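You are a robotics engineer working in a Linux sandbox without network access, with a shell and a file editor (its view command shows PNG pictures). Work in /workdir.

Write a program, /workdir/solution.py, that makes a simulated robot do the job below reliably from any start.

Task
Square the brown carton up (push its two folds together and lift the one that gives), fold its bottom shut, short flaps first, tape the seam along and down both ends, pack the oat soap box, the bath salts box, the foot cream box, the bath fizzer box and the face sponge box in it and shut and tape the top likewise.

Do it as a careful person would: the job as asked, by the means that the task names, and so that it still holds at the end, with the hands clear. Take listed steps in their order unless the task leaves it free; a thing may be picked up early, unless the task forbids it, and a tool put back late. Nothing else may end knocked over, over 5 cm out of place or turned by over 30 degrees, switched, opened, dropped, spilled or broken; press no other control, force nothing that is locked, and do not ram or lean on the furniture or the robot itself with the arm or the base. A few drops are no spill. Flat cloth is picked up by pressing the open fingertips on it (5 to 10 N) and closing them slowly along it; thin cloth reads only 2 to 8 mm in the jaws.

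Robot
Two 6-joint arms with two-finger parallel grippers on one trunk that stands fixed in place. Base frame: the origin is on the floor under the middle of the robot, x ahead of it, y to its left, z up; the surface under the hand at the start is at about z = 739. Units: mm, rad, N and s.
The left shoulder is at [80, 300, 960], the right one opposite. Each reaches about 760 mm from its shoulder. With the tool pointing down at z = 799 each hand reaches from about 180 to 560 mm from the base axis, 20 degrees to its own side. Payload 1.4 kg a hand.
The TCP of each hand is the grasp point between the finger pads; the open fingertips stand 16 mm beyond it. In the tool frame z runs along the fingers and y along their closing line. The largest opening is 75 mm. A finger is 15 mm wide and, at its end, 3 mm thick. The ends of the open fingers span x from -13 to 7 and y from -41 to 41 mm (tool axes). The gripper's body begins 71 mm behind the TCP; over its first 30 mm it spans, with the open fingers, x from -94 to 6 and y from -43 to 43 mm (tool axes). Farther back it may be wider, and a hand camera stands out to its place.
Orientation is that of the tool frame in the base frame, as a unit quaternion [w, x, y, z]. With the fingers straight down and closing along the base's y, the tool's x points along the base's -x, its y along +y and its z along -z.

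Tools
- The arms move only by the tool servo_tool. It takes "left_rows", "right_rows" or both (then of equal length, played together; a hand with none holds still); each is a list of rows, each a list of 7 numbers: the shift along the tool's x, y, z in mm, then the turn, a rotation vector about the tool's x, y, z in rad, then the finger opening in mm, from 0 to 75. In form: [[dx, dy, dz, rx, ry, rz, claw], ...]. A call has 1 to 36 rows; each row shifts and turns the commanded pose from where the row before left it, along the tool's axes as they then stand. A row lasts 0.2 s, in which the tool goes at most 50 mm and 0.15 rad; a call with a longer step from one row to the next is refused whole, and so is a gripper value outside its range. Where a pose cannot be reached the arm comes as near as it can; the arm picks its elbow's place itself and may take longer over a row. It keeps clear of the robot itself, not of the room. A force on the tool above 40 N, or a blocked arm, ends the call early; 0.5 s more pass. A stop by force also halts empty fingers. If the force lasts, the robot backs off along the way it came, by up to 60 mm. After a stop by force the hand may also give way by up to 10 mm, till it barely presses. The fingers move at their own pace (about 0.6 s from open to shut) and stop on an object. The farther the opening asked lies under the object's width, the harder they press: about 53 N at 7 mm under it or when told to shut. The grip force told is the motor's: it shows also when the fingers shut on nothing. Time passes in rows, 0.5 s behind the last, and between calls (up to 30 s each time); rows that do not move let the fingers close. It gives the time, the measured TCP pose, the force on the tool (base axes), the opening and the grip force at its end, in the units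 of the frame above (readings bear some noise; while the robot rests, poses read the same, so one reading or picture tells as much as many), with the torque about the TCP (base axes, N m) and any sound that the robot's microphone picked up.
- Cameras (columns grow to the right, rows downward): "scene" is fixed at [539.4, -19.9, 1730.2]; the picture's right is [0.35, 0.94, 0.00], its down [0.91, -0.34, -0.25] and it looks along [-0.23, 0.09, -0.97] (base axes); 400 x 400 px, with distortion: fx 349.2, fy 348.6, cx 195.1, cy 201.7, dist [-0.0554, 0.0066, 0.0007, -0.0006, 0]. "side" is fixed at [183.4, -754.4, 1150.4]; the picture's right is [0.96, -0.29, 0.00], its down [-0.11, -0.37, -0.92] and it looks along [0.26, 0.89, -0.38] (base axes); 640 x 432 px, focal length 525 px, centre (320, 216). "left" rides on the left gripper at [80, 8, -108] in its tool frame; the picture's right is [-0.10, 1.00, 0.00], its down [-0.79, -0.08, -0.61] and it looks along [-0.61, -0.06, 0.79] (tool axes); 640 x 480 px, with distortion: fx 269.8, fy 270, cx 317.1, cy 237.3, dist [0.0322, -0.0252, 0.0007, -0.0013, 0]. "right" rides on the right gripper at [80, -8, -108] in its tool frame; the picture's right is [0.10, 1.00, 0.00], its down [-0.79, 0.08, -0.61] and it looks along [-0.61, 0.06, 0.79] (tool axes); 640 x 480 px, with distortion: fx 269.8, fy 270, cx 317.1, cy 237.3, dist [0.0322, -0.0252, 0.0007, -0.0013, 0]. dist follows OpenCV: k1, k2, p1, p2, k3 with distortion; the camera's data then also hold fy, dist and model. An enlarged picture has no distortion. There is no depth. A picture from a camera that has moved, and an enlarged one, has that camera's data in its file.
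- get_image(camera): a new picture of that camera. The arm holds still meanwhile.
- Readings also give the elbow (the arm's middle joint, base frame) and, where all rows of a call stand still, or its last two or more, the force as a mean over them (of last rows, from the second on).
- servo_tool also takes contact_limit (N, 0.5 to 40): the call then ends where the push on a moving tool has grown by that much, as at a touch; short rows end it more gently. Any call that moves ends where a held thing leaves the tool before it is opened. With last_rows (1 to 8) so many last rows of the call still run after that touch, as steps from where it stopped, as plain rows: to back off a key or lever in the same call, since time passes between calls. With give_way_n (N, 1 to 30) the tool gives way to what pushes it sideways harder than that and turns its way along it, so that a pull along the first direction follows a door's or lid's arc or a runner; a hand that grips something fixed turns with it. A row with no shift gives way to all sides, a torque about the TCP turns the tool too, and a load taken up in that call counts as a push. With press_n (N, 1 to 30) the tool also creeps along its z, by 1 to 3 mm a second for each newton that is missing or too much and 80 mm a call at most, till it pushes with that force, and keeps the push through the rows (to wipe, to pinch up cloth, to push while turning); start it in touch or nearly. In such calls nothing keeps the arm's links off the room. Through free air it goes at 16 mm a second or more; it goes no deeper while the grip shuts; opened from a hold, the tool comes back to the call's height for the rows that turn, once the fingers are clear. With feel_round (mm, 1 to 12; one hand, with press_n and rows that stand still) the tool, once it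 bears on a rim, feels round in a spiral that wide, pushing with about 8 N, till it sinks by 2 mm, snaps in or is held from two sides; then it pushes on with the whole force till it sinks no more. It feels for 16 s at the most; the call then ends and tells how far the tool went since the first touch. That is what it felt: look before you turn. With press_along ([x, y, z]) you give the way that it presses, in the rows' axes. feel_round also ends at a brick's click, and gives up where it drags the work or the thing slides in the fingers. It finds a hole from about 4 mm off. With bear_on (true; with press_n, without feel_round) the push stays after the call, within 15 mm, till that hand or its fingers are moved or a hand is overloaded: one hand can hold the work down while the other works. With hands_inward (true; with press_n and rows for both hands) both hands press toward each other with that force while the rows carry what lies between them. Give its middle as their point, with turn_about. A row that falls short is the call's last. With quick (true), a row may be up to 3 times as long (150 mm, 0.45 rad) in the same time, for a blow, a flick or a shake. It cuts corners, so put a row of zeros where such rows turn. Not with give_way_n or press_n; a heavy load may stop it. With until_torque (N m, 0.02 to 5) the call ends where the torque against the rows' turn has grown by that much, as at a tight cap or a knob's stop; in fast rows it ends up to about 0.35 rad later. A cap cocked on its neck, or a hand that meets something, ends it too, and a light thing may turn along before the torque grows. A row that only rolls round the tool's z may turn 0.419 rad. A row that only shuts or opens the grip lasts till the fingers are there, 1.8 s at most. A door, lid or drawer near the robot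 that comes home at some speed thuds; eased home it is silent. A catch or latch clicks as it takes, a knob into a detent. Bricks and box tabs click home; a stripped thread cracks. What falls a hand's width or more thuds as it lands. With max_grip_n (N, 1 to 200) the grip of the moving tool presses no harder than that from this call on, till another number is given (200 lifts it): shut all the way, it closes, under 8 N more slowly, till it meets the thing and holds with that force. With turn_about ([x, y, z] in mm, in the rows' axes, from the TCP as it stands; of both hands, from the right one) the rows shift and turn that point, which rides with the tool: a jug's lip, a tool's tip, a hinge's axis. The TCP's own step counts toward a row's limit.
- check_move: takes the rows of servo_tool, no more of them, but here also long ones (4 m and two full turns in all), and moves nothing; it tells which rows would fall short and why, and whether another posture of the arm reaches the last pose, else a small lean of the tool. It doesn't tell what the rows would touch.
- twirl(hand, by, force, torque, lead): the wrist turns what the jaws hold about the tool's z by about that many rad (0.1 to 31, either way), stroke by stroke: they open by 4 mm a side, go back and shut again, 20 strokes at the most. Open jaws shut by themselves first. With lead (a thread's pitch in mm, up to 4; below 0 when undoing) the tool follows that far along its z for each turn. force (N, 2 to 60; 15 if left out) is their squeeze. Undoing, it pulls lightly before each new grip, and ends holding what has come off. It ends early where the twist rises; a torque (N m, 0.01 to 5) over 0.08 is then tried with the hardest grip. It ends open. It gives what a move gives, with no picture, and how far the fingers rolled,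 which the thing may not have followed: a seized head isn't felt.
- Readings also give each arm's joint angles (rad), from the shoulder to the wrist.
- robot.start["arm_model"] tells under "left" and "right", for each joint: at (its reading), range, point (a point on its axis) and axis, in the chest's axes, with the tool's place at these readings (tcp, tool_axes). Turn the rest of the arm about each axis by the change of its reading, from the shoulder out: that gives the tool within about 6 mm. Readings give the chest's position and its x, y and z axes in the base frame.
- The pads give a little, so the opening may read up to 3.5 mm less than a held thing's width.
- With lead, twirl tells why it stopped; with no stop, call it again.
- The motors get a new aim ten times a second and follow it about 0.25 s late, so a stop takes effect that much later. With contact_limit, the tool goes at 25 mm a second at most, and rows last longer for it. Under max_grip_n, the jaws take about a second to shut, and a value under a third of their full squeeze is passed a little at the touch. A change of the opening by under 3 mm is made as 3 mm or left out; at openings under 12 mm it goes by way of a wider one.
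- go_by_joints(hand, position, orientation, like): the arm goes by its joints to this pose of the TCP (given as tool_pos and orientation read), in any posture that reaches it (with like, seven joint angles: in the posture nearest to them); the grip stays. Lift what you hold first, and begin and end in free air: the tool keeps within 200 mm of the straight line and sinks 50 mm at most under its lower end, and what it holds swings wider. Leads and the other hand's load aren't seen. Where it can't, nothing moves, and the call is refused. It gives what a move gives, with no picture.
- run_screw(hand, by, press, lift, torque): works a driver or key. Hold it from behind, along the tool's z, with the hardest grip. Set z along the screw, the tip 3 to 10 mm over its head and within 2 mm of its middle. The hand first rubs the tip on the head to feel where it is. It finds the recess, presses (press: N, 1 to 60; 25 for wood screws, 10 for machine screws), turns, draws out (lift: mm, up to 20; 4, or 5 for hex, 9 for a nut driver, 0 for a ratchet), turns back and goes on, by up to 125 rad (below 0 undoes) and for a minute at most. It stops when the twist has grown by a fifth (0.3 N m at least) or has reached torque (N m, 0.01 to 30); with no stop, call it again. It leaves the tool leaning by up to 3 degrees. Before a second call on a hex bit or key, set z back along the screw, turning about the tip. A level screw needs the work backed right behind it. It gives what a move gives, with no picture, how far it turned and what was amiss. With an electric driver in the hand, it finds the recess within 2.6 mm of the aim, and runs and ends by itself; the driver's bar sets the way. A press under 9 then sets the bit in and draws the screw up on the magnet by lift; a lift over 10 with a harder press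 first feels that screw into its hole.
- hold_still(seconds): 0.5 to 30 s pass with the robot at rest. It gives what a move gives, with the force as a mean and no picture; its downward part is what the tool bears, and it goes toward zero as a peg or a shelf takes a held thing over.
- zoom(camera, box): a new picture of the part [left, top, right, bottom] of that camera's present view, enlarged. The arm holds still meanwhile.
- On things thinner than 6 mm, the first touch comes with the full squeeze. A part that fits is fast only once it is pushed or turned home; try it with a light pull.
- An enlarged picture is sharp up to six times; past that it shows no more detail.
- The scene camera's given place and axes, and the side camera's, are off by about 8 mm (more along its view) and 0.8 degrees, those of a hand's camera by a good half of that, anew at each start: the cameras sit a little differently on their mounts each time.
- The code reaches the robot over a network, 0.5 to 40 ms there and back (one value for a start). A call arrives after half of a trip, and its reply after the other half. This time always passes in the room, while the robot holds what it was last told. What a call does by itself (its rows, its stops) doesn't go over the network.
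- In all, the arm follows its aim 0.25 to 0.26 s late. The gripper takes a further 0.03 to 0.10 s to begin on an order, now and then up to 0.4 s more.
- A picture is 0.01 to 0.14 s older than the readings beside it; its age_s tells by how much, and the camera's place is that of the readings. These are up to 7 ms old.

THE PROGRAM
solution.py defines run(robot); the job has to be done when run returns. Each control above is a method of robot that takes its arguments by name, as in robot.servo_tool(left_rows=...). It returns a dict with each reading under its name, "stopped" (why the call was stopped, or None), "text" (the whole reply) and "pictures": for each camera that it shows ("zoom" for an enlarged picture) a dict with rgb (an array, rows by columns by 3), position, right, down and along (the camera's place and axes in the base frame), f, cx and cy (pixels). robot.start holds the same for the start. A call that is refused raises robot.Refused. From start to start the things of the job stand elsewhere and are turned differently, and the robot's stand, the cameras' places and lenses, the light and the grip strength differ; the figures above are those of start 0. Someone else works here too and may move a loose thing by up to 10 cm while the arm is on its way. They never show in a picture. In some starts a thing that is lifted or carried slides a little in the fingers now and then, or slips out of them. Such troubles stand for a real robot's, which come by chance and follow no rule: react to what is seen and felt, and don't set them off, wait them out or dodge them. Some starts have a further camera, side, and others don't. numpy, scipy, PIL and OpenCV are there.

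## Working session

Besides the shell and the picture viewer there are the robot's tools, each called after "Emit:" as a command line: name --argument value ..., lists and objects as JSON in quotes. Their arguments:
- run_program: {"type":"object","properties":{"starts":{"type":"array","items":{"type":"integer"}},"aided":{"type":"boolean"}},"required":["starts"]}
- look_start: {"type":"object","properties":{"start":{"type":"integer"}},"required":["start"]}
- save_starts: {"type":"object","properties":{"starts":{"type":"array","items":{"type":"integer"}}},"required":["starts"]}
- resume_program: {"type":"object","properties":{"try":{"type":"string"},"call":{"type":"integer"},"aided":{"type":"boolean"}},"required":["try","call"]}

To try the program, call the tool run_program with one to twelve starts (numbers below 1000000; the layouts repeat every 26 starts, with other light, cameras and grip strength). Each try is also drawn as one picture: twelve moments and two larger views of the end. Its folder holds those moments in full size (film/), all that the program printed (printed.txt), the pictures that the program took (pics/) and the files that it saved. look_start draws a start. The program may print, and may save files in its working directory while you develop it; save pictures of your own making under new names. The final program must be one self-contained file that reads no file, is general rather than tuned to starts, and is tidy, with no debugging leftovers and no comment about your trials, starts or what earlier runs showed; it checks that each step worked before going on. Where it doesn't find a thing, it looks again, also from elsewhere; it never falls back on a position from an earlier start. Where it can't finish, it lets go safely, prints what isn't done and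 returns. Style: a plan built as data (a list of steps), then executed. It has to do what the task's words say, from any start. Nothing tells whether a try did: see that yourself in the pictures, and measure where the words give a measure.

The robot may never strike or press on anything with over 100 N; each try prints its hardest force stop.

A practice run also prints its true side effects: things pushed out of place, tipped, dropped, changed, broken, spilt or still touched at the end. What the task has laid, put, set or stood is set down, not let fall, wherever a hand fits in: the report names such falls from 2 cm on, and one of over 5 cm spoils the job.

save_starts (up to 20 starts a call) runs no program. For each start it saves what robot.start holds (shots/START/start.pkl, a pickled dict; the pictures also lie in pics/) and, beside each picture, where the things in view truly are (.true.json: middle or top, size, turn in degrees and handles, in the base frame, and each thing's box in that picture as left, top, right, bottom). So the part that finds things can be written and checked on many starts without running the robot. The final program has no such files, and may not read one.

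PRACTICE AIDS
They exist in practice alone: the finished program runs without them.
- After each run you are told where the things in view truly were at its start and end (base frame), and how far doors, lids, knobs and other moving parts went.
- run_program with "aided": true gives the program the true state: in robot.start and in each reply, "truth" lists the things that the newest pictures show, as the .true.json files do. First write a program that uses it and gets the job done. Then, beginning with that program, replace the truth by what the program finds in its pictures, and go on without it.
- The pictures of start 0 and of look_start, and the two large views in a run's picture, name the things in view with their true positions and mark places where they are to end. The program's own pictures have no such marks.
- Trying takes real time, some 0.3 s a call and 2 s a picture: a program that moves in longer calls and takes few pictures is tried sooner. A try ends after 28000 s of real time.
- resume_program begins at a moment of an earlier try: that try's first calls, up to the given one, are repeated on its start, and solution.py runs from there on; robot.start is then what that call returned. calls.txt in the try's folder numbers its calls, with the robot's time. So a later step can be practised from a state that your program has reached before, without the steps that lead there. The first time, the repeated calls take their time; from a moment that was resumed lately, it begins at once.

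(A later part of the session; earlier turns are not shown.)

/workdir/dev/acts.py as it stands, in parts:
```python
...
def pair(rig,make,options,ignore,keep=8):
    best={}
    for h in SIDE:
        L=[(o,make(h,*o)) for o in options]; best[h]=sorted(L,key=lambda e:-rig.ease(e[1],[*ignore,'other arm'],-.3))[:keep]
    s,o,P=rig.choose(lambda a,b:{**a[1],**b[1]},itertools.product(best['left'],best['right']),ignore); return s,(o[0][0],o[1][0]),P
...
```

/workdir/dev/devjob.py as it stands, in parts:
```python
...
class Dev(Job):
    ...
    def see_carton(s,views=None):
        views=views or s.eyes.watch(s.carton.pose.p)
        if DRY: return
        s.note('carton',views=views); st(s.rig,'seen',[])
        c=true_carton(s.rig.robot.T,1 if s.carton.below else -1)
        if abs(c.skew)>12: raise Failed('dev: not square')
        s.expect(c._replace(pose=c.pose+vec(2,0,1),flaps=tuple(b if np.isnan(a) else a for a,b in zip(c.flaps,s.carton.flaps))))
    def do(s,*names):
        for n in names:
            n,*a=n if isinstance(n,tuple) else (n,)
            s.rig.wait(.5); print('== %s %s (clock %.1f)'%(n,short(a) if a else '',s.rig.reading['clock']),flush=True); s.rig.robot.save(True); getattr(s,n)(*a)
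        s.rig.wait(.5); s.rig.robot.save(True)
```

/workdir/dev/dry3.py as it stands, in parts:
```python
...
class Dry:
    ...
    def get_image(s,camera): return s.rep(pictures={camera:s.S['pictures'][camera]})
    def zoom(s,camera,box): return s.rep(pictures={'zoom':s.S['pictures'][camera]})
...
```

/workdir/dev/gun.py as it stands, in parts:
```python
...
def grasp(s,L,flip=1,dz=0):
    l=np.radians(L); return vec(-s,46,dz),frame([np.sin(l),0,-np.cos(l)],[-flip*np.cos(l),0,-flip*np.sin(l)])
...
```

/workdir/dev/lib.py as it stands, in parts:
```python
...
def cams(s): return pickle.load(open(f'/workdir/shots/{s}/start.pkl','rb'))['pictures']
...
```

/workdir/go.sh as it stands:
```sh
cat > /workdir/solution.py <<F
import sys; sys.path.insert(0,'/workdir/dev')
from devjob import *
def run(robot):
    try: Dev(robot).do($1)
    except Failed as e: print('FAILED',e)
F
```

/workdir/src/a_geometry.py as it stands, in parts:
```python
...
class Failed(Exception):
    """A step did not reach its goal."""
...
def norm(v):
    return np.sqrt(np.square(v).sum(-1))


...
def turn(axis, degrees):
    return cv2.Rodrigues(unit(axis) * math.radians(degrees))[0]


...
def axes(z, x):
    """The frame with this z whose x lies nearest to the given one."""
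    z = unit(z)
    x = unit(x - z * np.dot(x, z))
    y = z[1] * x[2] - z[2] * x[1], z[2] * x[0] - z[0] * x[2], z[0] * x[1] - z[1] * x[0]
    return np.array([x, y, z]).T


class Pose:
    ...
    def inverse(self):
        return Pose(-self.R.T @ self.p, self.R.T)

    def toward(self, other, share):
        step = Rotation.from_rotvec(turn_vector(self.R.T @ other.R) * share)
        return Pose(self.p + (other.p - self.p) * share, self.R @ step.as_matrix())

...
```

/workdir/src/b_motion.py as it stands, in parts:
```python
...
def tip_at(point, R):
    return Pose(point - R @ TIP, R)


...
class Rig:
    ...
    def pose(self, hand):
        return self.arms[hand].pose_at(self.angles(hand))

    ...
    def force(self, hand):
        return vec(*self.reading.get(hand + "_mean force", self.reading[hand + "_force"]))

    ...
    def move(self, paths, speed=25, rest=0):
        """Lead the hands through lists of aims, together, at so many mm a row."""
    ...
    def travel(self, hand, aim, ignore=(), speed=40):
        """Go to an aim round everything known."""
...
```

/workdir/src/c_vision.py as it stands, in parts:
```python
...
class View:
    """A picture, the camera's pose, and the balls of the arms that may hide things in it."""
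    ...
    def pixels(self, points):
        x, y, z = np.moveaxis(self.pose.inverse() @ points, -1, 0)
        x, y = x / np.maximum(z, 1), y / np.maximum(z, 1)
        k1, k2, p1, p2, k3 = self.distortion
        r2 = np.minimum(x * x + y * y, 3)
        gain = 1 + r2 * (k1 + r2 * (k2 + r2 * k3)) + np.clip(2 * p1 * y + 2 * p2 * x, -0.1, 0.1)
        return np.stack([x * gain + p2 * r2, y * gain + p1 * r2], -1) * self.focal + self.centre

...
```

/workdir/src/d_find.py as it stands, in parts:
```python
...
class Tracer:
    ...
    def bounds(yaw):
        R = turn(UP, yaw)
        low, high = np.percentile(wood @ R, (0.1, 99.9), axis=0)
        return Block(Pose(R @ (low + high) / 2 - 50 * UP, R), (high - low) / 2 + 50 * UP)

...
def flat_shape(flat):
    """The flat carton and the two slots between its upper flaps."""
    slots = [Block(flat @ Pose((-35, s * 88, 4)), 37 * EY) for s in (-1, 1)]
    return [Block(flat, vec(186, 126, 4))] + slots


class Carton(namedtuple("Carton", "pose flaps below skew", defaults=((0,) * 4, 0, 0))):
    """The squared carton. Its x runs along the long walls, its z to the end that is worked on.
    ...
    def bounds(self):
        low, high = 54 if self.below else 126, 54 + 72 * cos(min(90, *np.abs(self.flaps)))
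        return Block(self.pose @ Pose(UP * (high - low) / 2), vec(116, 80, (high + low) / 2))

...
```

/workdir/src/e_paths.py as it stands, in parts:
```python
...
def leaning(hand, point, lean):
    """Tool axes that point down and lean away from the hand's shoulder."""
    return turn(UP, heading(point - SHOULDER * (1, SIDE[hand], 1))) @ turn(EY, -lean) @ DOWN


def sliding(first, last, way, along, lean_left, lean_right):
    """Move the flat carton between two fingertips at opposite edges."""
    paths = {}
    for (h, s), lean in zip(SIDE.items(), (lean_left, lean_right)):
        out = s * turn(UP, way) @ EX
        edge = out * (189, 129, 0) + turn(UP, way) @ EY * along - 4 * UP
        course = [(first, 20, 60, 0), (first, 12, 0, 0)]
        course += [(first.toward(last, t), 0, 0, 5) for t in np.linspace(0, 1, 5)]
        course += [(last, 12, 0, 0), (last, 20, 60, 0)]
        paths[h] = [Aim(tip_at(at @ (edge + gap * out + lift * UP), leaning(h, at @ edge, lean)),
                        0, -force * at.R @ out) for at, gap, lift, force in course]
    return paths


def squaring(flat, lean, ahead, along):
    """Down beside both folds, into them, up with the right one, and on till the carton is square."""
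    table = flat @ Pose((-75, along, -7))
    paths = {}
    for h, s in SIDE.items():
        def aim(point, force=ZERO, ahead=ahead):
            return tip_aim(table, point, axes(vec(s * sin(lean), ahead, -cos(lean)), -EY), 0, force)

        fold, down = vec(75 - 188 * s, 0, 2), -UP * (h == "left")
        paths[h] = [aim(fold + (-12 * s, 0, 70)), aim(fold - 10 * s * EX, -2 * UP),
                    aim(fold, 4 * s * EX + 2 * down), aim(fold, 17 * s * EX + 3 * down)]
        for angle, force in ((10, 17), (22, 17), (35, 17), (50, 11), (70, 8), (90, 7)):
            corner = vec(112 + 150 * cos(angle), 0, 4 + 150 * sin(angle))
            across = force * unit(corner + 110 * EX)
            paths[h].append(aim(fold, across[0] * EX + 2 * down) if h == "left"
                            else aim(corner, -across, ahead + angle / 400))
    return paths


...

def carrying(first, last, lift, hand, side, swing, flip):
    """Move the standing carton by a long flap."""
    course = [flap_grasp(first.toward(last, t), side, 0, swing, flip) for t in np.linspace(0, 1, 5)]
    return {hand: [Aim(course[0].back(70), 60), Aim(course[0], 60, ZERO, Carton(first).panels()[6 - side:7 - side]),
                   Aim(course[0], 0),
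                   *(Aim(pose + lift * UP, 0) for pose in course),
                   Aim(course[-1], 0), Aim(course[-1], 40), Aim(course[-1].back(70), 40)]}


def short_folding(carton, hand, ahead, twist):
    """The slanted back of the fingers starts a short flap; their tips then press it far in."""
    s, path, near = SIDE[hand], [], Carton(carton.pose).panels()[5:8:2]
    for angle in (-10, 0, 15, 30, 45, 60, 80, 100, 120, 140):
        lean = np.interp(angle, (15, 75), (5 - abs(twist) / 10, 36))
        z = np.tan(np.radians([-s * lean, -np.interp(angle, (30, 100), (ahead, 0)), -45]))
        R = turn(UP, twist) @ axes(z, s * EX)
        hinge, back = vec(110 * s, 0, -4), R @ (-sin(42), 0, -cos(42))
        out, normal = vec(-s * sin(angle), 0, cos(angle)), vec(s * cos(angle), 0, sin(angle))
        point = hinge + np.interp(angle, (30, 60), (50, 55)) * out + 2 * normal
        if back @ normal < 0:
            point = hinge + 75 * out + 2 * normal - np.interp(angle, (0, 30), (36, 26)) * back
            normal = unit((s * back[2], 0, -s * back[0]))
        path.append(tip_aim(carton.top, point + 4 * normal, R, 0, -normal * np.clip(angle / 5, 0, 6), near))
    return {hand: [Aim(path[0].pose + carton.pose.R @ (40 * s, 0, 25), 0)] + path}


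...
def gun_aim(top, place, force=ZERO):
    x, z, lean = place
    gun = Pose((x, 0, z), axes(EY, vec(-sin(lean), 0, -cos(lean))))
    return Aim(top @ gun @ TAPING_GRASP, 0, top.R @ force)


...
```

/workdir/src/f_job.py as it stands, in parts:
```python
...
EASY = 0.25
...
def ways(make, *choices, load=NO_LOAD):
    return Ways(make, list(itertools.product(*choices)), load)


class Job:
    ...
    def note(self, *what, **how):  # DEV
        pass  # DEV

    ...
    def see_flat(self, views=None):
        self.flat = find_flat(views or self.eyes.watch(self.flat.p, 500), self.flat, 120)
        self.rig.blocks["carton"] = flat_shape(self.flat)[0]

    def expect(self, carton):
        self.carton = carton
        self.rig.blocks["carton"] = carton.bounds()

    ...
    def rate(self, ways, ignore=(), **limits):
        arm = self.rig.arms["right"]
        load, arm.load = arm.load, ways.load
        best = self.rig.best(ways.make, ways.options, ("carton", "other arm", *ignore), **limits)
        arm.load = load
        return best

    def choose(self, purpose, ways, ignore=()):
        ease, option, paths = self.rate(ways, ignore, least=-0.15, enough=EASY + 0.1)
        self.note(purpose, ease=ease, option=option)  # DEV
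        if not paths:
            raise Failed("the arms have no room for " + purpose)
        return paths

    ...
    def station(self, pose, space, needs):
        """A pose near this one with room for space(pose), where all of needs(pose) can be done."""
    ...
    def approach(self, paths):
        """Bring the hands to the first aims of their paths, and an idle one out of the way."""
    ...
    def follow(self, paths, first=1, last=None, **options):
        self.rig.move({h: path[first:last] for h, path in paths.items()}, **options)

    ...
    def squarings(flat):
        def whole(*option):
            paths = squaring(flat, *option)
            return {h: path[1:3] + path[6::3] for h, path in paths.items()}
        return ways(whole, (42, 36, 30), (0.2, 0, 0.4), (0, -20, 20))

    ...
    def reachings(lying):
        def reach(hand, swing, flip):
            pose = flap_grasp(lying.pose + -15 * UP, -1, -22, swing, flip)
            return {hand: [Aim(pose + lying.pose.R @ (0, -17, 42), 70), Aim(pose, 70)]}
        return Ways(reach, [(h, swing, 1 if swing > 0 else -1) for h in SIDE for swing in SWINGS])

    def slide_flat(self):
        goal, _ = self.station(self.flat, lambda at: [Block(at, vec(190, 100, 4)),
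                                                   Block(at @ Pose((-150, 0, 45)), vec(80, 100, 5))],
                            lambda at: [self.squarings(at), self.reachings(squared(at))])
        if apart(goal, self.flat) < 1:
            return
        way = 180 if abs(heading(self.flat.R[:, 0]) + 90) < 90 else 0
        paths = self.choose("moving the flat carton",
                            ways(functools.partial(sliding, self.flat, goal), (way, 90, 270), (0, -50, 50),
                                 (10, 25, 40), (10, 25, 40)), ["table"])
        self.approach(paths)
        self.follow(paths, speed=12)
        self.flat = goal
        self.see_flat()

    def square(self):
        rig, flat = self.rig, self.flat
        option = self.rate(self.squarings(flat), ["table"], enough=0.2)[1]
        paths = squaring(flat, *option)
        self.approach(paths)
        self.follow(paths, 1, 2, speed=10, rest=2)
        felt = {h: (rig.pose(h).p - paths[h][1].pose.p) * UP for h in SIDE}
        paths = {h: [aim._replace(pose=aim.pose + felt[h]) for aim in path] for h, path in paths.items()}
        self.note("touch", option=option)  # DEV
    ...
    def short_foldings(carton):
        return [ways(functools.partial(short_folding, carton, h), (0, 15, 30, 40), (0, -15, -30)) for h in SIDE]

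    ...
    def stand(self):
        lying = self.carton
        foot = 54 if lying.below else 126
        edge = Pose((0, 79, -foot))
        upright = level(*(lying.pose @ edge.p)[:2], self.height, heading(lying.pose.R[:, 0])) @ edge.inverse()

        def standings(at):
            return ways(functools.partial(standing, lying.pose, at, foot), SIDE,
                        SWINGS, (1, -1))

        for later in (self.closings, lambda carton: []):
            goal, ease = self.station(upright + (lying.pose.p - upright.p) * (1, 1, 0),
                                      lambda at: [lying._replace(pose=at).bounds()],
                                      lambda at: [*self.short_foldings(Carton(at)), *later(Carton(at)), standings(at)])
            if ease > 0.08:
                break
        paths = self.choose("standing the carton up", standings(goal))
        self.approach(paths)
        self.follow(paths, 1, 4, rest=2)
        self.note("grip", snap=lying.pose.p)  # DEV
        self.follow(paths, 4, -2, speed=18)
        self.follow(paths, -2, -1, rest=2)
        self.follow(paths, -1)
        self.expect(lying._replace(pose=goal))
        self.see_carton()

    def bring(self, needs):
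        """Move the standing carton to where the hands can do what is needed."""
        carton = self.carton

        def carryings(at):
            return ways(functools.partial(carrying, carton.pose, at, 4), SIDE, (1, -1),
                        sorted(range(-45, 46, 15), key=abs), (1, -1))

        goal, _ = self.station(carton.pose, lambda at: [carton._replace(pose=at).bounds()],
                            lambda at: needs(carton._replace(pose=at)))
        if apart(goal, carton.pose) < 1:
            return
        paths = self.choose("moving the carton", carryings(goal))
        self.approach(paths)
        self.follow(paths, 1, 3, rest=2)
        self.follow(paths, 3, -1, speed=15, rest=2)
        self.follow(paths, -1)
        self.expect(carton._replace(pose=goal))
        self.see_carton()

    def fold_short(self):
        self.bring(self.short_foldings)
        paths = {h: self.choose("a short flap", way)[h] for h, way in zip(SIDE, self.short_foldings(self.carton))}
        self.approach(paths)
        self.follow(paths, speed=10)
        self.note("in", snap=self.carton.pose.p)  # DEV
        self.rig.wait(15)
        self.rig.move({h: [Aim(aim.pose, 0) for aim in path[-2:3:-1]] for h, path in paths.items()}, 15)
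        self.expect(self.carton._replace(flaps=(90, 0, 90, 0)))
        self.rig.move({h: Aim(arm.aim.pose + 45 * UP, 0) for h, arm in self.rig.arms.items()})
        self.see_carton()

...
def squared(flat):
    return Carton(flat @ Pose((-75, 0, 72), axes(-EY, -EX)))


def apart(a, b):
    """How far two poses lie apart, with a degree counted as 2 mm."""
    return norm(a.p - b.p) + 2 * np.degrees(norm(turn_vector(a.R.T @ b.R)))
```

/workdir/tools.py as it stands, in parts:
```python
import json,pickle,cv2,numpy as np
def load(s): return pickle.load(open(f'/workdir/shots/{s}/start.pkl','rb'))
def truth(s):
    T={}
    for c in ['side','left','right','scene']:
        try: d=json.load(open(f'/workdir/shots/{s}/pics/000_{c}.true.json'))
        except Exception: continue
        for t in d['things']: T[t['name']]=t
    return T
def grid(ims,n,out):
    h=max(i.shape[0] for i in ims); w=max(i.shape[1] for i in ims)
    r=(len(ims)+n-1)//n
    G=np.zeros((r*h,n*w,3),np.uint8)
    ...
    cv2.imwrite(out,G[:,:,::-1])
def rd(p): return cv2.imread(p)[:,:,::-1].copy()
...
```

```bash
cd /workdir && python3 - <<'E'
p='src/e_paths.py'; s=open(p).read()
a=s.index('def sliding'); b=s.index('def squaring')
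s=s[:a]+'''def sliding(body, goal, hand, point, out, force, lean, tilt):
    """One of two fingertips that move a block between them; it bears on a point of a side."""
    def aim(at, gap, lift, push):
        normal = at.R @ out
        R = turn(np.cross(UP, normal), tilt) @ leaning(hand, at @ point, lean)
        return Aim(tip_at(at @ point + gap * normal + lift * UP, R), 0, -push * normal, [Block(at, body.half)])

    course = [(body.pose, 30, 50, 0), (body.pose, 12, 0, 0)]
    course += [(body.pose.toward(goal, t), 0, 0, force) for t in np.linspace(0, 1, 5)]
    return {hand: [aim(*step) for step in course + [(goal, 12, 0, 0), (goal, 30, 50, 0)]]}


'''+s[b:]
a=s.index('def carrying'); b=s.index('def short_folding')
s=s[:a]+s[b:]
open(p,'w').write(s)

p='src/f_job.py'; s=open(p).read()
a=s.index('    def slide_flat'); b=s.index('    def square(')
s=s[:a]+'''    def slide(self, body, goal, grips, force):
        """Slide a block toward a goal by the best of some pairs of points; gives where it should be."""
        def rated(at, point, out):
            return [self.rate(ways(functools.partial(sliding, body, at, h, point + s * out * (body.half + 3),
                                                     s * out, force), (10, 25, 40, 55), (0, 30, 45)),
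                              ["table"], enough=EASY + 0.1) for h, s in SIDE.items()]

        for share in (1, 0.6, 0.3):
            at = body.pose.toward(goal, share)
            left, right = max((rated(at, *grip) for grip in grips), key=lambda pair: min(pair[0][0], pair[1][0]))
            self.note("slide", option=(share, left[:2], right[:2]))  # DEV
            if min(left[0], right[0]) > 0:
                paths = {**left[2], **right[2]}
                self.approach(paths)
                self.follow(paths, speed=12)
                return at
        raise Failed("the arms have no room for moving the carton")

    def slide_flat(self):
        goal, _ = self.station(self.flat, lambda at: [Block(at, vec(190, 100, 4)),
                                                   Block(at @ Pose((-150, 0, 45)), vec(80, 100, 5))],
                            lambda at: [self.squarings(at), self.reachings(squared(at))])
        if apart(goal, self.flat) < 1:
            return
        grips = [(along * np.cross(UP, out) - 4 * UP, out) for out in (-EX, EY, -EY) for along in (0, -50, 50, -95, 95)]
        self.flat = self.slide(flat_shape(self.flat)[0], goal, grips, 5)
        self.see_flat()

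'''+s[b:]
a=s.index('    def bring'); b=s.index('    def fold_short')
s=s[:a]+'''    def bring(self, needs):
        """Move the standing carton to where the hands can do what is needed."""
        for _ in range(3):
            carton = self.carton
            goal, _ = self.station(carton.pose, lambda at: [carton._replace(pose=at).bounds()],
                                   lambda at: needs(carton._replace(pose=at)))
            if apart(goal, carton.pose) < 1:
                return
            body = Block(carton.pose, vec(113, 79, 126))
            at = self.slide(body, goal, [(-22 * UP, EX)], 12 if carton.below else 2 + carton.flaps[0] / 22)
            self.expect(carton._replace(pose=at))
            self.see_carton()

'''+s[b:]
a=s.index('        for later in (self.closings'); b=s.index('        paths = self.choose("standing')
s=s[:a]+'''        goal, _ = self.station(upright + (lying.pose.p - upright.p) * (1, 1, 0),
                               lambda at: [lying._replace(pose=at).bounds()],
                               lambda at: [*self.short_foldings(Carton(at)), standings(at)])
'''+s[b:]
open(p,'w').write(s)
E
time python3 dev/dry3.py 4,6 slide_flat square stand fold_short fold_long turn_gun hold tape | grep -v roll; sh go.sh "'fold_long','turn_gun','hold','tape'"
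```

```text
##### 4
== slide_flat  (clock 0.5)
  station 0.16 (416 -179 -101 0) cpu0
  slide  (1 (0.447 (10 30)) (0.715 (10 0))) cpu0
== square  (clock 11.1)
  touch  (30 0.2 0) cpu0
  open  (5.5 0 376 359) cpu0
== stand  (clock 54.2)
  station 0.14 (400 -105 95 30) cpu6
  standing the carton up 0.24 (left 60 1) cpu6
== fold_short  (clock 75.1)
  station 0.25 (400 -105 95 0) cpu7
  a short flap 0.45 (30 0) cpu7
  a short flap 0.37 (15 0) cpu7
== fold_long  (clock 114.3)
  station 0.13 (460 -145 135 72.1) cpu12
  slide  (1 (0.496 (10 45)) (-0.0591 (40 45))) cpu12
  slide  (0.6 (0.511 (10 45)) (0.318 (40 45))) cpu12
  station 0.16 (466 -129 135 30) cpu14
  slide  (1 (0.496 (10 45)) (-0.0761 (40 45))) cpu14
  slide  (0.6 (0.496 (10 45)) (0.18 (40 45))) cpu14
  station 0.18 (454 -129 129 0) cpu14
  a long flap 0.45 (left ([-0.1  0.9 -0.5] 65.1)) cpu14
  a long flap 0.35 (left ([-0.1 -0.9 -0.5] 65.1)) cpu14
== turn_gun  (clock 213.0)
  turn gun 0.44 (50 0) cpu15
== hold  (clock 229.2)
== tape  (clock 245.0)
##### 6
== slide_flat  (clock 0.5)
  station 0.04 (432 -259 -97 126) cpu3
  slide  (1 (0.0464 (10 0)) (0.481 (40 0))) cpu4
== square  (clock 13.3)
  touch  (36 0 -20) cpu4
  open  (5.5 -1.14e-13 376 359) cpu4
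== stand  (clock 60.6)
  station 0.14 (381 -185 107 60) cpu6
  standing the carton up 0.29 (left 60 1) cpu6
== fold_short  (clock 83.0)
  station 0.25 (381 -185 107 0) cpu7
  a short flap 0.27 (40 -15) cpu7
  a short flap 0.35 (15 -30) cpu7
== fold_long  (clock 129.0)
  station 0.07 (441 -185 131 60) cpu10
  slide  (1 (0.496 (10 45)) (0.0913 (40 45))) cpu10
  station 0.18 (441 -185 131 0) cpu11
  a long flap 0.37 (left ([-0.1  0.9 -0.5] 65.1)) cpu11
  a long flap 0.44 (left ([-0.1 -0.9 -0.5] 65.1)) cpu11
== turn_gun  (clock 213.8)
  turn gun 0.48 (50 0) cpu12
== hold  (clock 234.6)
== tape  (clock 247.8)
real	0m31.109s
user	0m33.305s
sys	0m0.179s
```

```bash
cd /workdir && python3 - <<'E'
p='src/f_job.py'; s=open(p).read()
s=s.replace("[(-22 * UP, EX)], 12","[(vec(0, along, -22), EX) for along in (0, 45)], 12").replace("(10, 25, 40, 55), (0, 30, 45))","(10, 25, 40, 55), (0, 30, 45, 55))")
s=s.replace("key=lambda pair: min(pair[0][0], pair[1][0]))","key=lambda pair: min(pair[0][0], pair[1][0], EASY))")
open(p,'w').write(s)
E
time python3 dev/dry3.py 4 slide_flat square stand fold_short fold_long | tail -8
```

```text
  a short flap 0.45 (30 0) cpu7
  a short flap 0.37 (15 0) cpu7
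== fold_long  (clock 114.3)
  station 0.13 (460 -145 135 72.1) cpu12
  slide  (1 (0.496 (10 45)) (0.0884 (40 45))) cpu12
  station 0.25 (460 -145 135 0) cpu13
  a long flap 0.37 (left ([-0.1  0.9 -0.5] 65.1)) cpu13
  a long flap 0.44 (left ([-0.1 -0.9 -0.5] 65.1)) cpu13
real	0m14.380s
user	0m15.032s
sys	0m0.104s
```

Emit:
resume_program --try "060_start4" --call 119 --aided true

```text
start 4: the program ran to its end; ended at 487 s after 124 calls; force stops 0; side effects: none; picture: runs/063_start4/film.png
truly, at the start (base frame, mm): brown carton middle [420.0, -104.0, 738.0], turned -93.0 degrees; oat soap box middle [530.0, 124.0, 759.0], turned 3.0 degrees; brown carton inside top [375.0, -101.0, 815.0], turned -93.0 degrees; bath salts box middle [524.0, 213.0, 762.0], turned 8.0 degrees; foot cream box middle [625.0, 177.0, 759.0], turned -83.0 degrees; bath fizzer box middle [709.0, 139.0, 763.0], turned -89.0 degrees; face sponge box middle [699.0, 228.0, 758.0], turned -80.0 degrees; brown carton left bottom flap middle [337.0, -64.0, 745.0], turned to 0.0 degrees (shut 90.0, open 0.0); brown carton front bottom flap middle [331.0, -99.0, 738.0], turned to 0.0 degrees (shut 90.0, open 0.0); brown carton left wall middle [422.0, -69.0, 745.0], turned to 2.0 degrees (shut 90.0, open 0.0); brown carton back bottom flap middle [322.0, -248.0, 747.0], turned to 0.0 degrees (shut 90.0, open 0.0); brown carton back wall middle [411.0, -254.0, 747.0], turned to 178.0 degrees (shut 90.0, open 0.0); brown carton right bottom flap middle [324.0, -283.0, 741.0], turned to -0.0 degrees (shut 90.0, open 0.0); brown carton left top flap middle [507.0, -74.0, 745.0], turned to 0.0 degrees (shut 90.0, open 0.0); brown carton front top flap middle [508.0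, -109.0, 738.0], turned to 0.0 degrees (shut 90.0, open 0.0); brown carton right wall middle [409.0, -289.0, 741.0], turned to 2.0 degrees (shut 90.0, open 0.0)
truly, at the end (base frame, mm): brown carton middle [435.0, -185.0, 863.0], turned -42.0 degrees; oat soap box middle [530.0, 124.0, 759.0], turned 3.0 degrees; brown carton inside top [486.0, -128.0, 908.0], turned -42.0 degrees; bath salts box middle [524.0, 213.0, 762.0], turned 8.0 degrees; foot cream box middle [625.0, 177.0, 759.0], turned -83.0 degrees; bath fizzer box middle [709.0, 139.0, 763.0], turned -89.0 degrees; face sponge box middle [699.0, 228.0, 758.0], turned -80.0 degrees; brown carton front bottom flap middle [453.0, -165.0, 940.0], turned to 45.5 degrees (shut 90.0, open 0.0); brown carton left bottom flap middle [430.0, -76.0, 911.0], turned to 88.7 degrees (shut 90.0, open 0.0); brown carton left wall middle [401.0, -52.0, 863.0], turned to 92.2 degrees (shut 90.0, open 0.0); brown carton back bottom flap middle [512.0, -89.0, 936.0], turned to 53.3 degrees (shut 90.0, open 0.0); brown carton left top flap middle [401.0, -52.0, 778.0], turned to 0.0 degrees (shut 90.0, open 0.0); brown carton right bottom flap middle [538.0, -176.0, 911.0], turned to 88.5 degrees (shut 90.0, open 0.0); brown carton back wall middle [533.0, -67.0, 863.0], turned to 87.8 degrees (shut 90.0, open 0.0); brown carton right wall middle [568.0, -200.0, 863.0], turned to 92.2 degrees (shut 90.0, open 0.0); brown carton front top flap middle [436.0, -185.0, 774.0], turned to 1.2 degrees (shut 90.0, open 0.0)
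truly, parts that move: brown carton left bottom flap turns from 90 (shut) to 0 (open) degrees: 0 at the start, 0 to 90.2 on the way, 88.7 at the end; brown carton front bottom flap turns from 90 (shut) to 0 (open) degrees: 0 at the start, 0 to 90.3 on the way, 45.5 at the end; brown carton left wall turns from 90 (shut) to 0 (open) degrees: 2 at the start, 2 to 92.4 on the way, 92.2 at the end; brown carton back bottom flap turns from 90 (shut) to 0 (open) degrees: 0 at the start, -0.8 to 90.3 on the way, 53.3 at the end; brown carton back wall turns from 90 (shut) to 0 (open) degrees: 178 at the start, 87.6 to 178 on the way, 87.8 at the end; brown carton right bottom flap turns from 90 (shut) to 0 (open) degrees: -0 at the start, -0 to 90.3 on the way, 88.5 at the end; brown carton left top flap turns from 90 (shut) to 0 (open) degrees: 0 at the start, 0 to 0 on the way, 0 at the end; brown carton front top flap turns from 90 (shut) to 0 (open) degrees: 0 at the start, 0 to 1.9 on the way, 1.2 at the end
lb89 rb88
== hold  (clock 364.7)
#51 gun R e[ 0  1 -1] F[ 0  1 -4] w22 c[ 474 -118  863] az134 w-89 th87.4 kb41 fb46 lb89 rb88
#55 held L e[-5 10 -6] F[-1  2 19] w50 R e[ 0  1 -1] F[ 0  0 -5] w22 c[ 474 -118  863] az134 w-89 th87.4 kb90 fb90 lb90 rb90
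seen c[ 474 -118  863] az134 w-89 th87.4 kb90 fb90 lb90 rb90
== tape  (clock 382.3)
  roll  ([-138.  -66.    5.] 0 [-1.  1.  1.] ()) 
  roll  ([-134.  -66.    5.] 0 [ 1.  0. -1.] ()) 
  roll  ([-126.  -66.    5.] 2 [-1. -1.  0.] ()) 
  roll  ([-126.  -66.    5.] 7 [-7. -2.  1.] ()) 
  >> heard: rip
  roll  ([-126.  -27.    5.] 7 [-8. -5.  8.] (rip)) 
  roll  ([-126.  -10.    5.] 7 [-8. -1.  3.] (rip)) 
  roll  ([-126.  -10.    5.] 0 [ 4.  5. -6.] (rip)) 
  roll  ([-138.  -10.    5.] 0 [-5.  2. -7.] (rip)) 
#70 wall1 L e[-5 10 -6] F[-2  2 19] w50 R e[-1  1 -2] F[-1  0 -6] w22 c[ 473 -118  863] az133 w-89 th87.5 kb90 fb90 lb90 rb90
  roll  ([-103.   27.    5.] 0 [ 1.  0. -1.] ()) 
  roll  ([-103.   23.    5.] 0 [-2. -1. -1.] ()) 
  roll  ([-103.   15.    5.] 2 [-2. -3. -0.] ()) 
  roll  ([-103.   15.    5.] 7 [-1. -2.  1.] ()) 
  roll  ([-38.  15.   5.] 7 [15.  4.  1.] ()) 
  >> heard: snap
  roll  ([-10.  15.   5.] 7 [3. 2. 2.] (snap)) 
  roll  ([-10.  15.   5.] 0 [-10.   2.  -1.] (snap)) 
  roll  ([-10.  27.   5.] 0 [-5. -0. -1.] (snap)) 
#80 half L e[-5 10 -6] F[-1  2 18] w50 R e[0 2 3] F[ 0  0 -4] w22 c[ 473 -118  863] az133 w-89 th87.5 kb90 fb90 lb90 rb90
  roll  ([-10.  27.   5.] 0 [  0.   8. -14.] ()) 
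  roll  ([-10.  23.   5.] 0 [  5.   9. -12.] ()) 
  roll  ([-10.  15.   5.] 2 [ 2. -1.  1.] ()) 
  roll  ([-10.  15.   5.] 7 [ 1. -2.  3.] ()) 
  roll  ([69. 15. 41.] 7 [ 1. -8.  6.] ()) 
  roll  ([103.  15.  56.] 7 [ 3. -7.  6.] ()) 
  roll  ([103.  15.  56.] 0 [ 1. -1. -0.] ()) 
  roll  ([103.  27.  56.] 0 [-0. -1.  4.] ()) 
#94 steady L e[ 6  8 -2] F[ 0  1 15] w0 R e[1 1 2] F[ 0  0 -4] w22 c[ 470 -123  863] az132 w-89 th87.5 kb66 fb46 lb89 rb89 kt-5
  roll  ([138. -11.  56.] 0 [-2.  1. -5.] ()) 
  roll  ([134. -11.  56.] 0 [-2. -2.  1.] ()) 
  roll  ([126. -11.  56.] 2 [ 4. -1. -0.] ()) 
  roll  ([126. -11.  56.] 7 [17. -9. -4.] ()) 
  roll  ([126. -47.  56.] 7 [16. -2. -2.] ()) 
  roll  ([126. -62.  56.] 7 [16. -0.  0.] ()) 
  roll  ([126. -62.  56.] 0 [0. 9. 6.] ()) 
  roll  ([138. -62.  56.] 0 [2. 4. 4.] ()) 
#105 cut L e[ 7  7 -2] F[ 1  2 15] w0 R e[-1  1 -1] F[ 2  1 -4] w22 c[ 485 -127  863] az137 w-89 th92.4 kb63 fb46 lb89 rb89 kt-5
seen c[ 484 -126  863] az138 w-89 th92.2 kb53 fb46 lb89 rb88 ft1
```

```bash
cd /workdir && head -16 runs/063_start4/printed.txt; python3 tools.py 4 0.6 $(ls runs/063_start4/pics/*zoom.png | tail -8)
```

```text
== fold_long  (clock 253.9)
  station 0.13 (482 -108 134 98.5) 
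  slide  (1 (0.435 (10 45)) (0.118 (55 55))) 
seen c[ 482 -108  863] az133 w-89 th87.4 lb87 rb88
  station 0.25 (484 -108 134 0) 
  a long flap 0.37 (left ([-0.1  0.9 -0.5] 65.1)) 
#12 long L e[0 0 1] F[-1  1  0] w0 c[ 483 -107  863] az133 w-89 th87.7 fb60 lb89 rb88 ft1
seen c[ 483 -107  863] az133 w-89 th87.7 fb46 lb88 rb88 ft1
  a long flap 0.42 (left ([-0.1 -0.9 -0.5] 65.1)) 
#24 long L e[ 0 -1  4] F[0 0 0] w0 c[ 474 -118  863] az134 w-89 th87.4 kb54 fb56 lb89 rb89
seen c[ 474 -118  863] az134 w-89 th87.4 kb41 fb46 lb89 rb88 ft2
== turn_gun  (clock 345.3)
  turn gun 0.43 (50 0) 
#37 gun R e[ 0  1 -2] F[ 0  0 -4] w22 c[ 474 -118  863] az134 w-89 th87.4 kb41 fb46 lb89 rb88
== hold  (clock 364.7)
#51 gun R e[ 0  1 -1] F[ 0  1 -4] w22 c[ 474 -118  863] az134 w-89 th87.4 kb41 fb46 lb89 rb88
```

View /workdir/v/a.png

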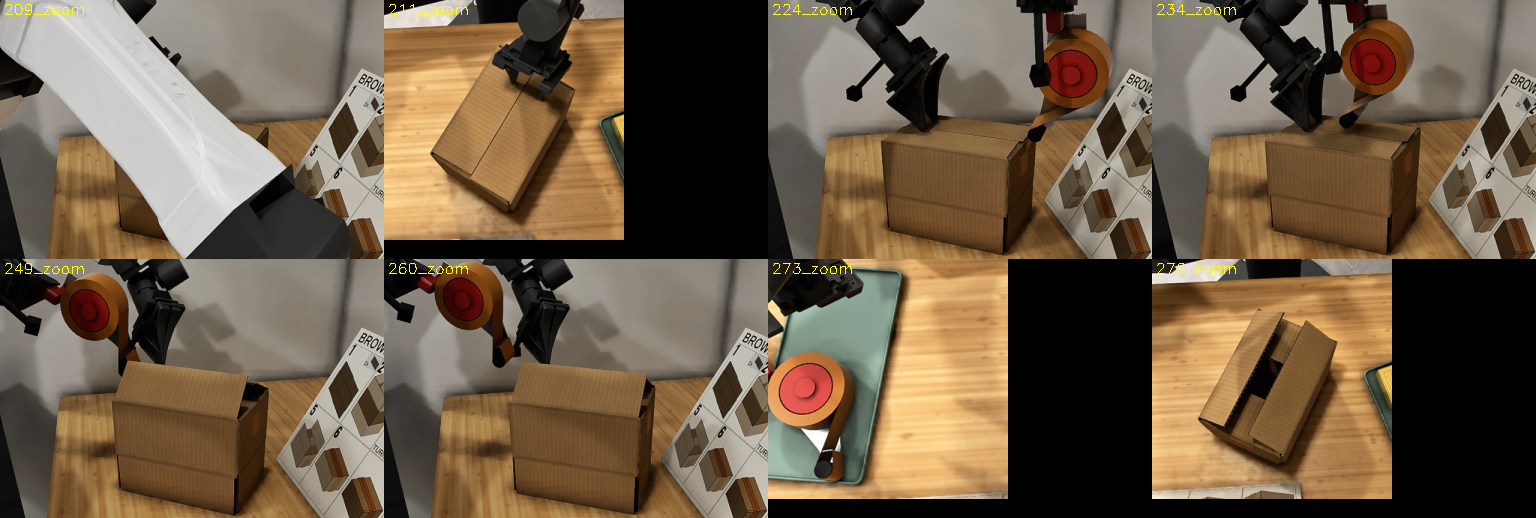

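```bash
cd /workdir && grep -n hold_still runs/063_start4/calls.txt | tail -5
cat > dev/exp.py <<'E'
import sys; sys.path.insert(0,'/workdir/dev')
from devjob import *
class X(Dev):
    def go(s,x,z,fx,fz,lam=5,y=0,tilt=0,yaw=0,speed=8,say=False):
        top=s.carton.top; gun=Pose((x,y,z),turn(UP,yaw)@turn(EX,tilt)@axes(EY,vec(-sin(lam),0,-cos(lam)))); n=len(s.rig.sounds)
        s.rig.move({'right':Aim(top@gun@s.grasp,0,top.R@vec(fx,0,fz))},speed,rest=1)
        hit='rip' in s.rig.sounds[n:]
        if say or hit:
            s.rig.robot.get_image(camera='scene'); G=s.rig.robot.T.get('red tape gun',{}); P=top.inverse()@s.rig.pose('right')@s.grasp.inverse()
            print((x,y,z,fx,fz,tilt),'RIP'*hit,'at',P.p.round(),'axis',np.degrees(P.R[::2,2]).round(1),'F',(-(s.rig.force('right')+4.7*UP)@top.R).round(1),'true tilt',G.get('tilt'),'handle err',G and (top.inverse()@(vec(*G['handles'][0])+(2,0,1))-P@(-233,33,0)).round(),flush=True)
        return hit
E
cat > solution.py <<'E'
import sys; sys.path.insert(0,'/workdir/dev')
from exp import *
class Y(X):
    def a(s):
        s.rig.travel('right',gun_aim(s.carton.top,(-90,60,5)))
        for x,y,tilt in ((-90,0,0),(-80,0,4),(-70,0,8),(-60,0,-4),(-50,14,0),(-40,-14,0)):
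            s.go(x,25,0,0,y=y,tilt=tilt,speed=15)
            for f in (1,2,3,4,6,8,11):
                if s.go(x,15,0,-f,y=y,tilt=tilt,say=f==11): s.go(x,125,0,0,speed=25); break
            else: s.go(x,30,0,0,y=y,tilt=tilt)
def run(robot): Y(robot).do('a')
E
```

```text
146:146 334.6 s hold_still
153:153 345.3 s hold_still
167:167 364.7 s hold_still
179:179 382.3 s hold_still
243:243 486.8 s hold_still
```

Emit:
resume_program --try "063_start4" --call 179 --aided true

```text
start 4: the program ran to its end; ended at 439 s after 47 calls; force stops 0; side effects: parcel back bottom is still touched; parcel front bottom is still touched; parcel gun is still touched; picture: runs/064_start4/film.png
truly, at the start (base frame, mm): brown carton middle [420.0, -104.0, 738.0], turned -93.0 degrees; oat soap box middle [530.0, 124.0, 759.0], turned 3.0 degrees; brown carton inside top [375.0, -101.0, 815.0], turned -93.0 degrees; bath salts box middle [524.0, 213.0, 762.0], turned 8.0 degrees; foot cream box middle [625.0, 177.0, 759.0], turned -83.0 degrees; bath fizzer box middle [709.0, 139.0, 763.0], turned -89.0 degrees; face sponge box middle [699.0, 228.0, 758.0], turned -80.0 degrees; brown carton left bottom flap middle [337.0, -64.0, 745.0], turned to 0.0 degrees (shut 90.0, open 0.0); brown carton front bottom flap middle [331.0, -99.0, 738.0], turned to 0.0 degrees (shut 90.0, open 0.0); brown carton left wall middle [422.0, -69.0, 745.0], turned to 2.0 degrees (shut 90.0, open 0.0); brown carton back bottom flap middle [322.0, -248.0, 747.0], turned to 0.0 degrees (shut 90.0, open 0.0); brown carton back wall middle [411.0, -254.0, 747.0], turned to 178.0 degrees (shut 90.0, open 0.0); brown carton right bottom flap middle [324.0, -283.0, 741.0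], turned to -0.0 degrees (shut 90.0, open 0.0); brown carton left top flap middle [507.0, -74.0, 745.0], turned to 0.0 degrees (shut 90.0, open 0.0); brown carton front top flap middle [508.0, -109.0, 738.0], turned to 0.0 degrees (shut 90.0, open 0.0); brown carton right wall middle [409.0, -289.0, 741.0], turned to 2.0 degrees (shut 90.0, open 0.0)
truly, at the end (base frame, mm): brown carton middle [416.0, -170.0, 863.0], turned -46.0 degrees; oat soap box middle [530.0, 124.0, 759.0], turned 3.0 degrees; brown carton inside top [471.0, -116.0, 908.0], turned -46.0 degrees; bath salts box middle [524.0, 213.0, 762.0], turned 8.0 degrees; foot cream box middle [625.0, 177.0, 759.0], turned -83.0 degrees; bath fizzer box middle [709.0, 139.0, 763.0], turned -89.0 degrees; face sponge box middle [699.0, 228.0, 758.0], turned -80.0 degrees; brown carton left bottom flap middle [421.0, -67.0, 910.0], turned to 90.2 degrees (shut 90.0, open 0.0); brown carton left wall middle [395.0, -39.0, 863.0], turned to 87.5 degrees (shut 90.0, open 0.0); red tape gun middle [535.0, -166.0, 1085.0], turned 5.0 degrees; brown carton back bottom flap middle [503.0, -94.0, 913.0], turned to 90.3 degrees (shut 90.0, open 0.0); brown carton front bottom flap middle [444.0, -143.0, 913.0], turned to 90.3 degrees (shut 90.0, open 0.0); brown carton back wall middle [531.0, -67.0, 863.0], turned to 92.5 degrees (shut 90.0, open 0.0); brown carton right bottom flap middle [526.0, -170.0, 910.0], turned to 90.2 degrees (shut 90.0, open 0.0); brown carton left top flap middle [395.0, -39.0, 778.0], turned to 0.0 degrees (shut 90.0, open 0.0); brown carton back top flap middle [530.0, -67.0, 774.0], turned to 0.3 degrees (shut 90.0, open 0.0)
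truly, parts that move: brown carton left bottom flap turns from 90 (shut) to 0 (open) degrees: 0 at the start, 0 to 90.2 on the way, 90.2 at the end; brown carton front bottom flap turns from 90 (shut) to 0 (open) degrees: 0 at the start, 0 to 90.3 on the way, 90.3 at the end; brown carton left wall turns from 90 (shut) to 0 (open) degrees: 2 at the start, 2 to 88.5 on the way, 87.5 at the end; brown carton back bottom flap turns from 90 (shut) to 0 (open) degrees: 0 at the start, -0.8 to 90.3 on the way, 90.3 at the end; brown carton back wall turns from 90 (shut) to 0 (open) degrees: 178 at the start, 91.5 to 178 on the way, 92.5 at the end; brown carton right bottom flap turns from 90 (shut) to 0 (open) degrees: -0 at the start, -0 to 90.2 on the way, 90.2 at the end; brown carton left top flap turns from 90 (shut) to 0 (open) degrees: 0 at the start, 0 to 0 on the way, 0 at the end; brown carton front top flap turns from 90 (shut) to 0 (open) degrees: 0 at the start, 0 to 1.9 on the way, 1.6 at the end
== a  (clock 383.3)
  >> heard: rip
(-90, 0, 15, 0, -4, 0) RIP at [-87.   1.  12.] axis [0.  0.2] F [ 0.7  0.3 -4.6] true tilt 93 handle err [-2. 10.  3.]
  >> heard: snap
  >> heard: rip
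(-80, 0, 15, 0, -4, 4) RIP at [-78.   2.  12.] axis [0.1 4.1] F [ 0.5 -0.4 -4.6] true tilt 89 handle err [-2. 11.  4.]
  >> heard: snap
  >> heard: rip
(-70, 0, 15, 0, -4, 8) RIP at [-69.   2.  13.] axis [0.2 8.1] F [ 1.3  0.4 -3.6] true tilt 85 handle err [-2. 10.  5.]
  >> heard: snap
  >> heard: rip
(-60, 0, 15, 0, -3, -4) RIP at [-59.   1.  15.] axis [-0.3 -4.1] F [-0.4  0.7 -2.3] true tilt 99 handle err [-1. 12. -0.]
  >> heard: snap
  >> heard: rip
(-50, 14, 15, 0, -4, 0) RIP at [-50.  14.  14.] axis [-0.  -0.3] F [ 0.6 -0.1 -4.9] true tilt 95 handle err [-2. 12.  1.]
  >> heard: snap
(-40, -14, 15, 0, -11, 0)  at [-38. -12.  12.] axis [0.1 0.4] F [ -0.5  -1.2 -11.3] true tilt 95 handle err [-2. 13.  3.]
```

```bash
cd /workdir && ls runs/064_start4/film | tail -4; python3 - <<'E'
import tools,cv2,glob
a=tools.rd('runs/063_start4/pics/234_zoom.png')[130:400,250:560]; b=tools.rd('runs/063_start4/pics/224_zoom.png')[130:400,250:560]
c=tools.rd(sorted(glob.glob('runs/064_start4/pics/*scene.png'))[-1])[130:230,130:245]
tools.grid([cv2.resize(i,(620,540),interpolation=cv2.INTER_CUBIC) for i in (b,a,c)],3,'v/a.png')
E
```

```text
08_411s.png
09_418s.png
10_437s.png
11_439s.png
```

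View /workdir/v/a.png

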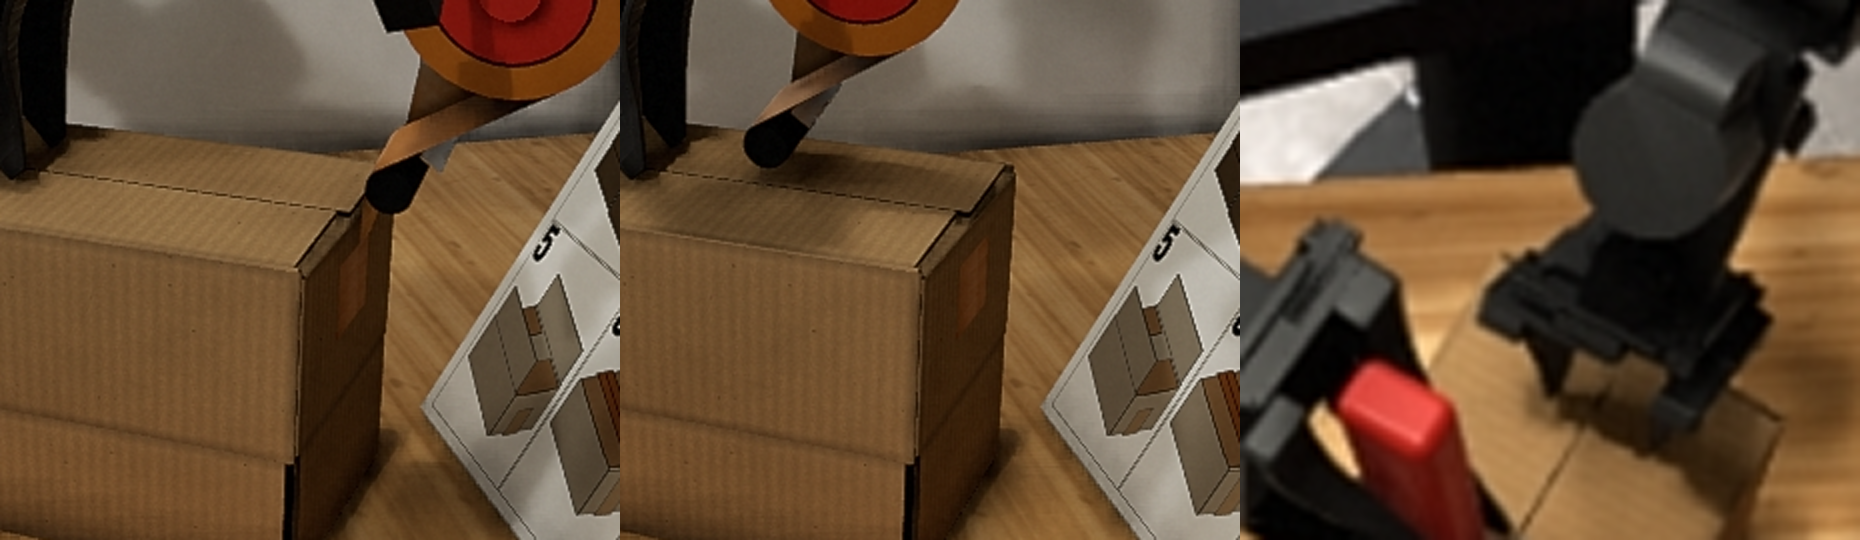

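```bash
cd /workdir && cat >> dev/exp.py <<'E'
    def pic(s,x=-70,w=120):
        v=View('side',s.rig.cams['side'],None); at=s.carton.top@(x,0,-10); h=w*v.focal[0]/norm(at-v.pose.p); u,w=v.pixels(at)
        s.rig.robot.zoom(camera='side',box=[int(u-h),int(w-h*.67),int(u+h),int(w+h*.67)])
E
cat > solution.py <<'E'
import sys; sys.path.insert(0,'/workdir/dev')
from exp import *
class Y(X):
    def a(s):
        s.rig.travel('right',gun_aim(s.carton.top,(-150,-58,5)))
        s.go(-126,-58,1,0); s.go(-126,-58,6,0,say=1); s.go(-126,-10,6,0,say=1); s.pic(); s.go(-126,-3,6,0,say=1); s.pic()
        s.go(-128,-6,0,0); s.go(-134,24,0,0); s.go(-105,24,0,0,say=1); s.pic(); s.go(-105,15,0,-2); s.go(-105,15,0,-7,say=1); s.pic()
        for x in (-90,-75,-60): s.go(x,15,0,-7,say=1)
        s.pic(); s.go(-60,15,0,-7,y=15,say=1); s.go(-30,15,0,-7,y=15,say=1); s.pic()
def run(robot): Y(robot).do('a')
E
```

```text
(no output)
```

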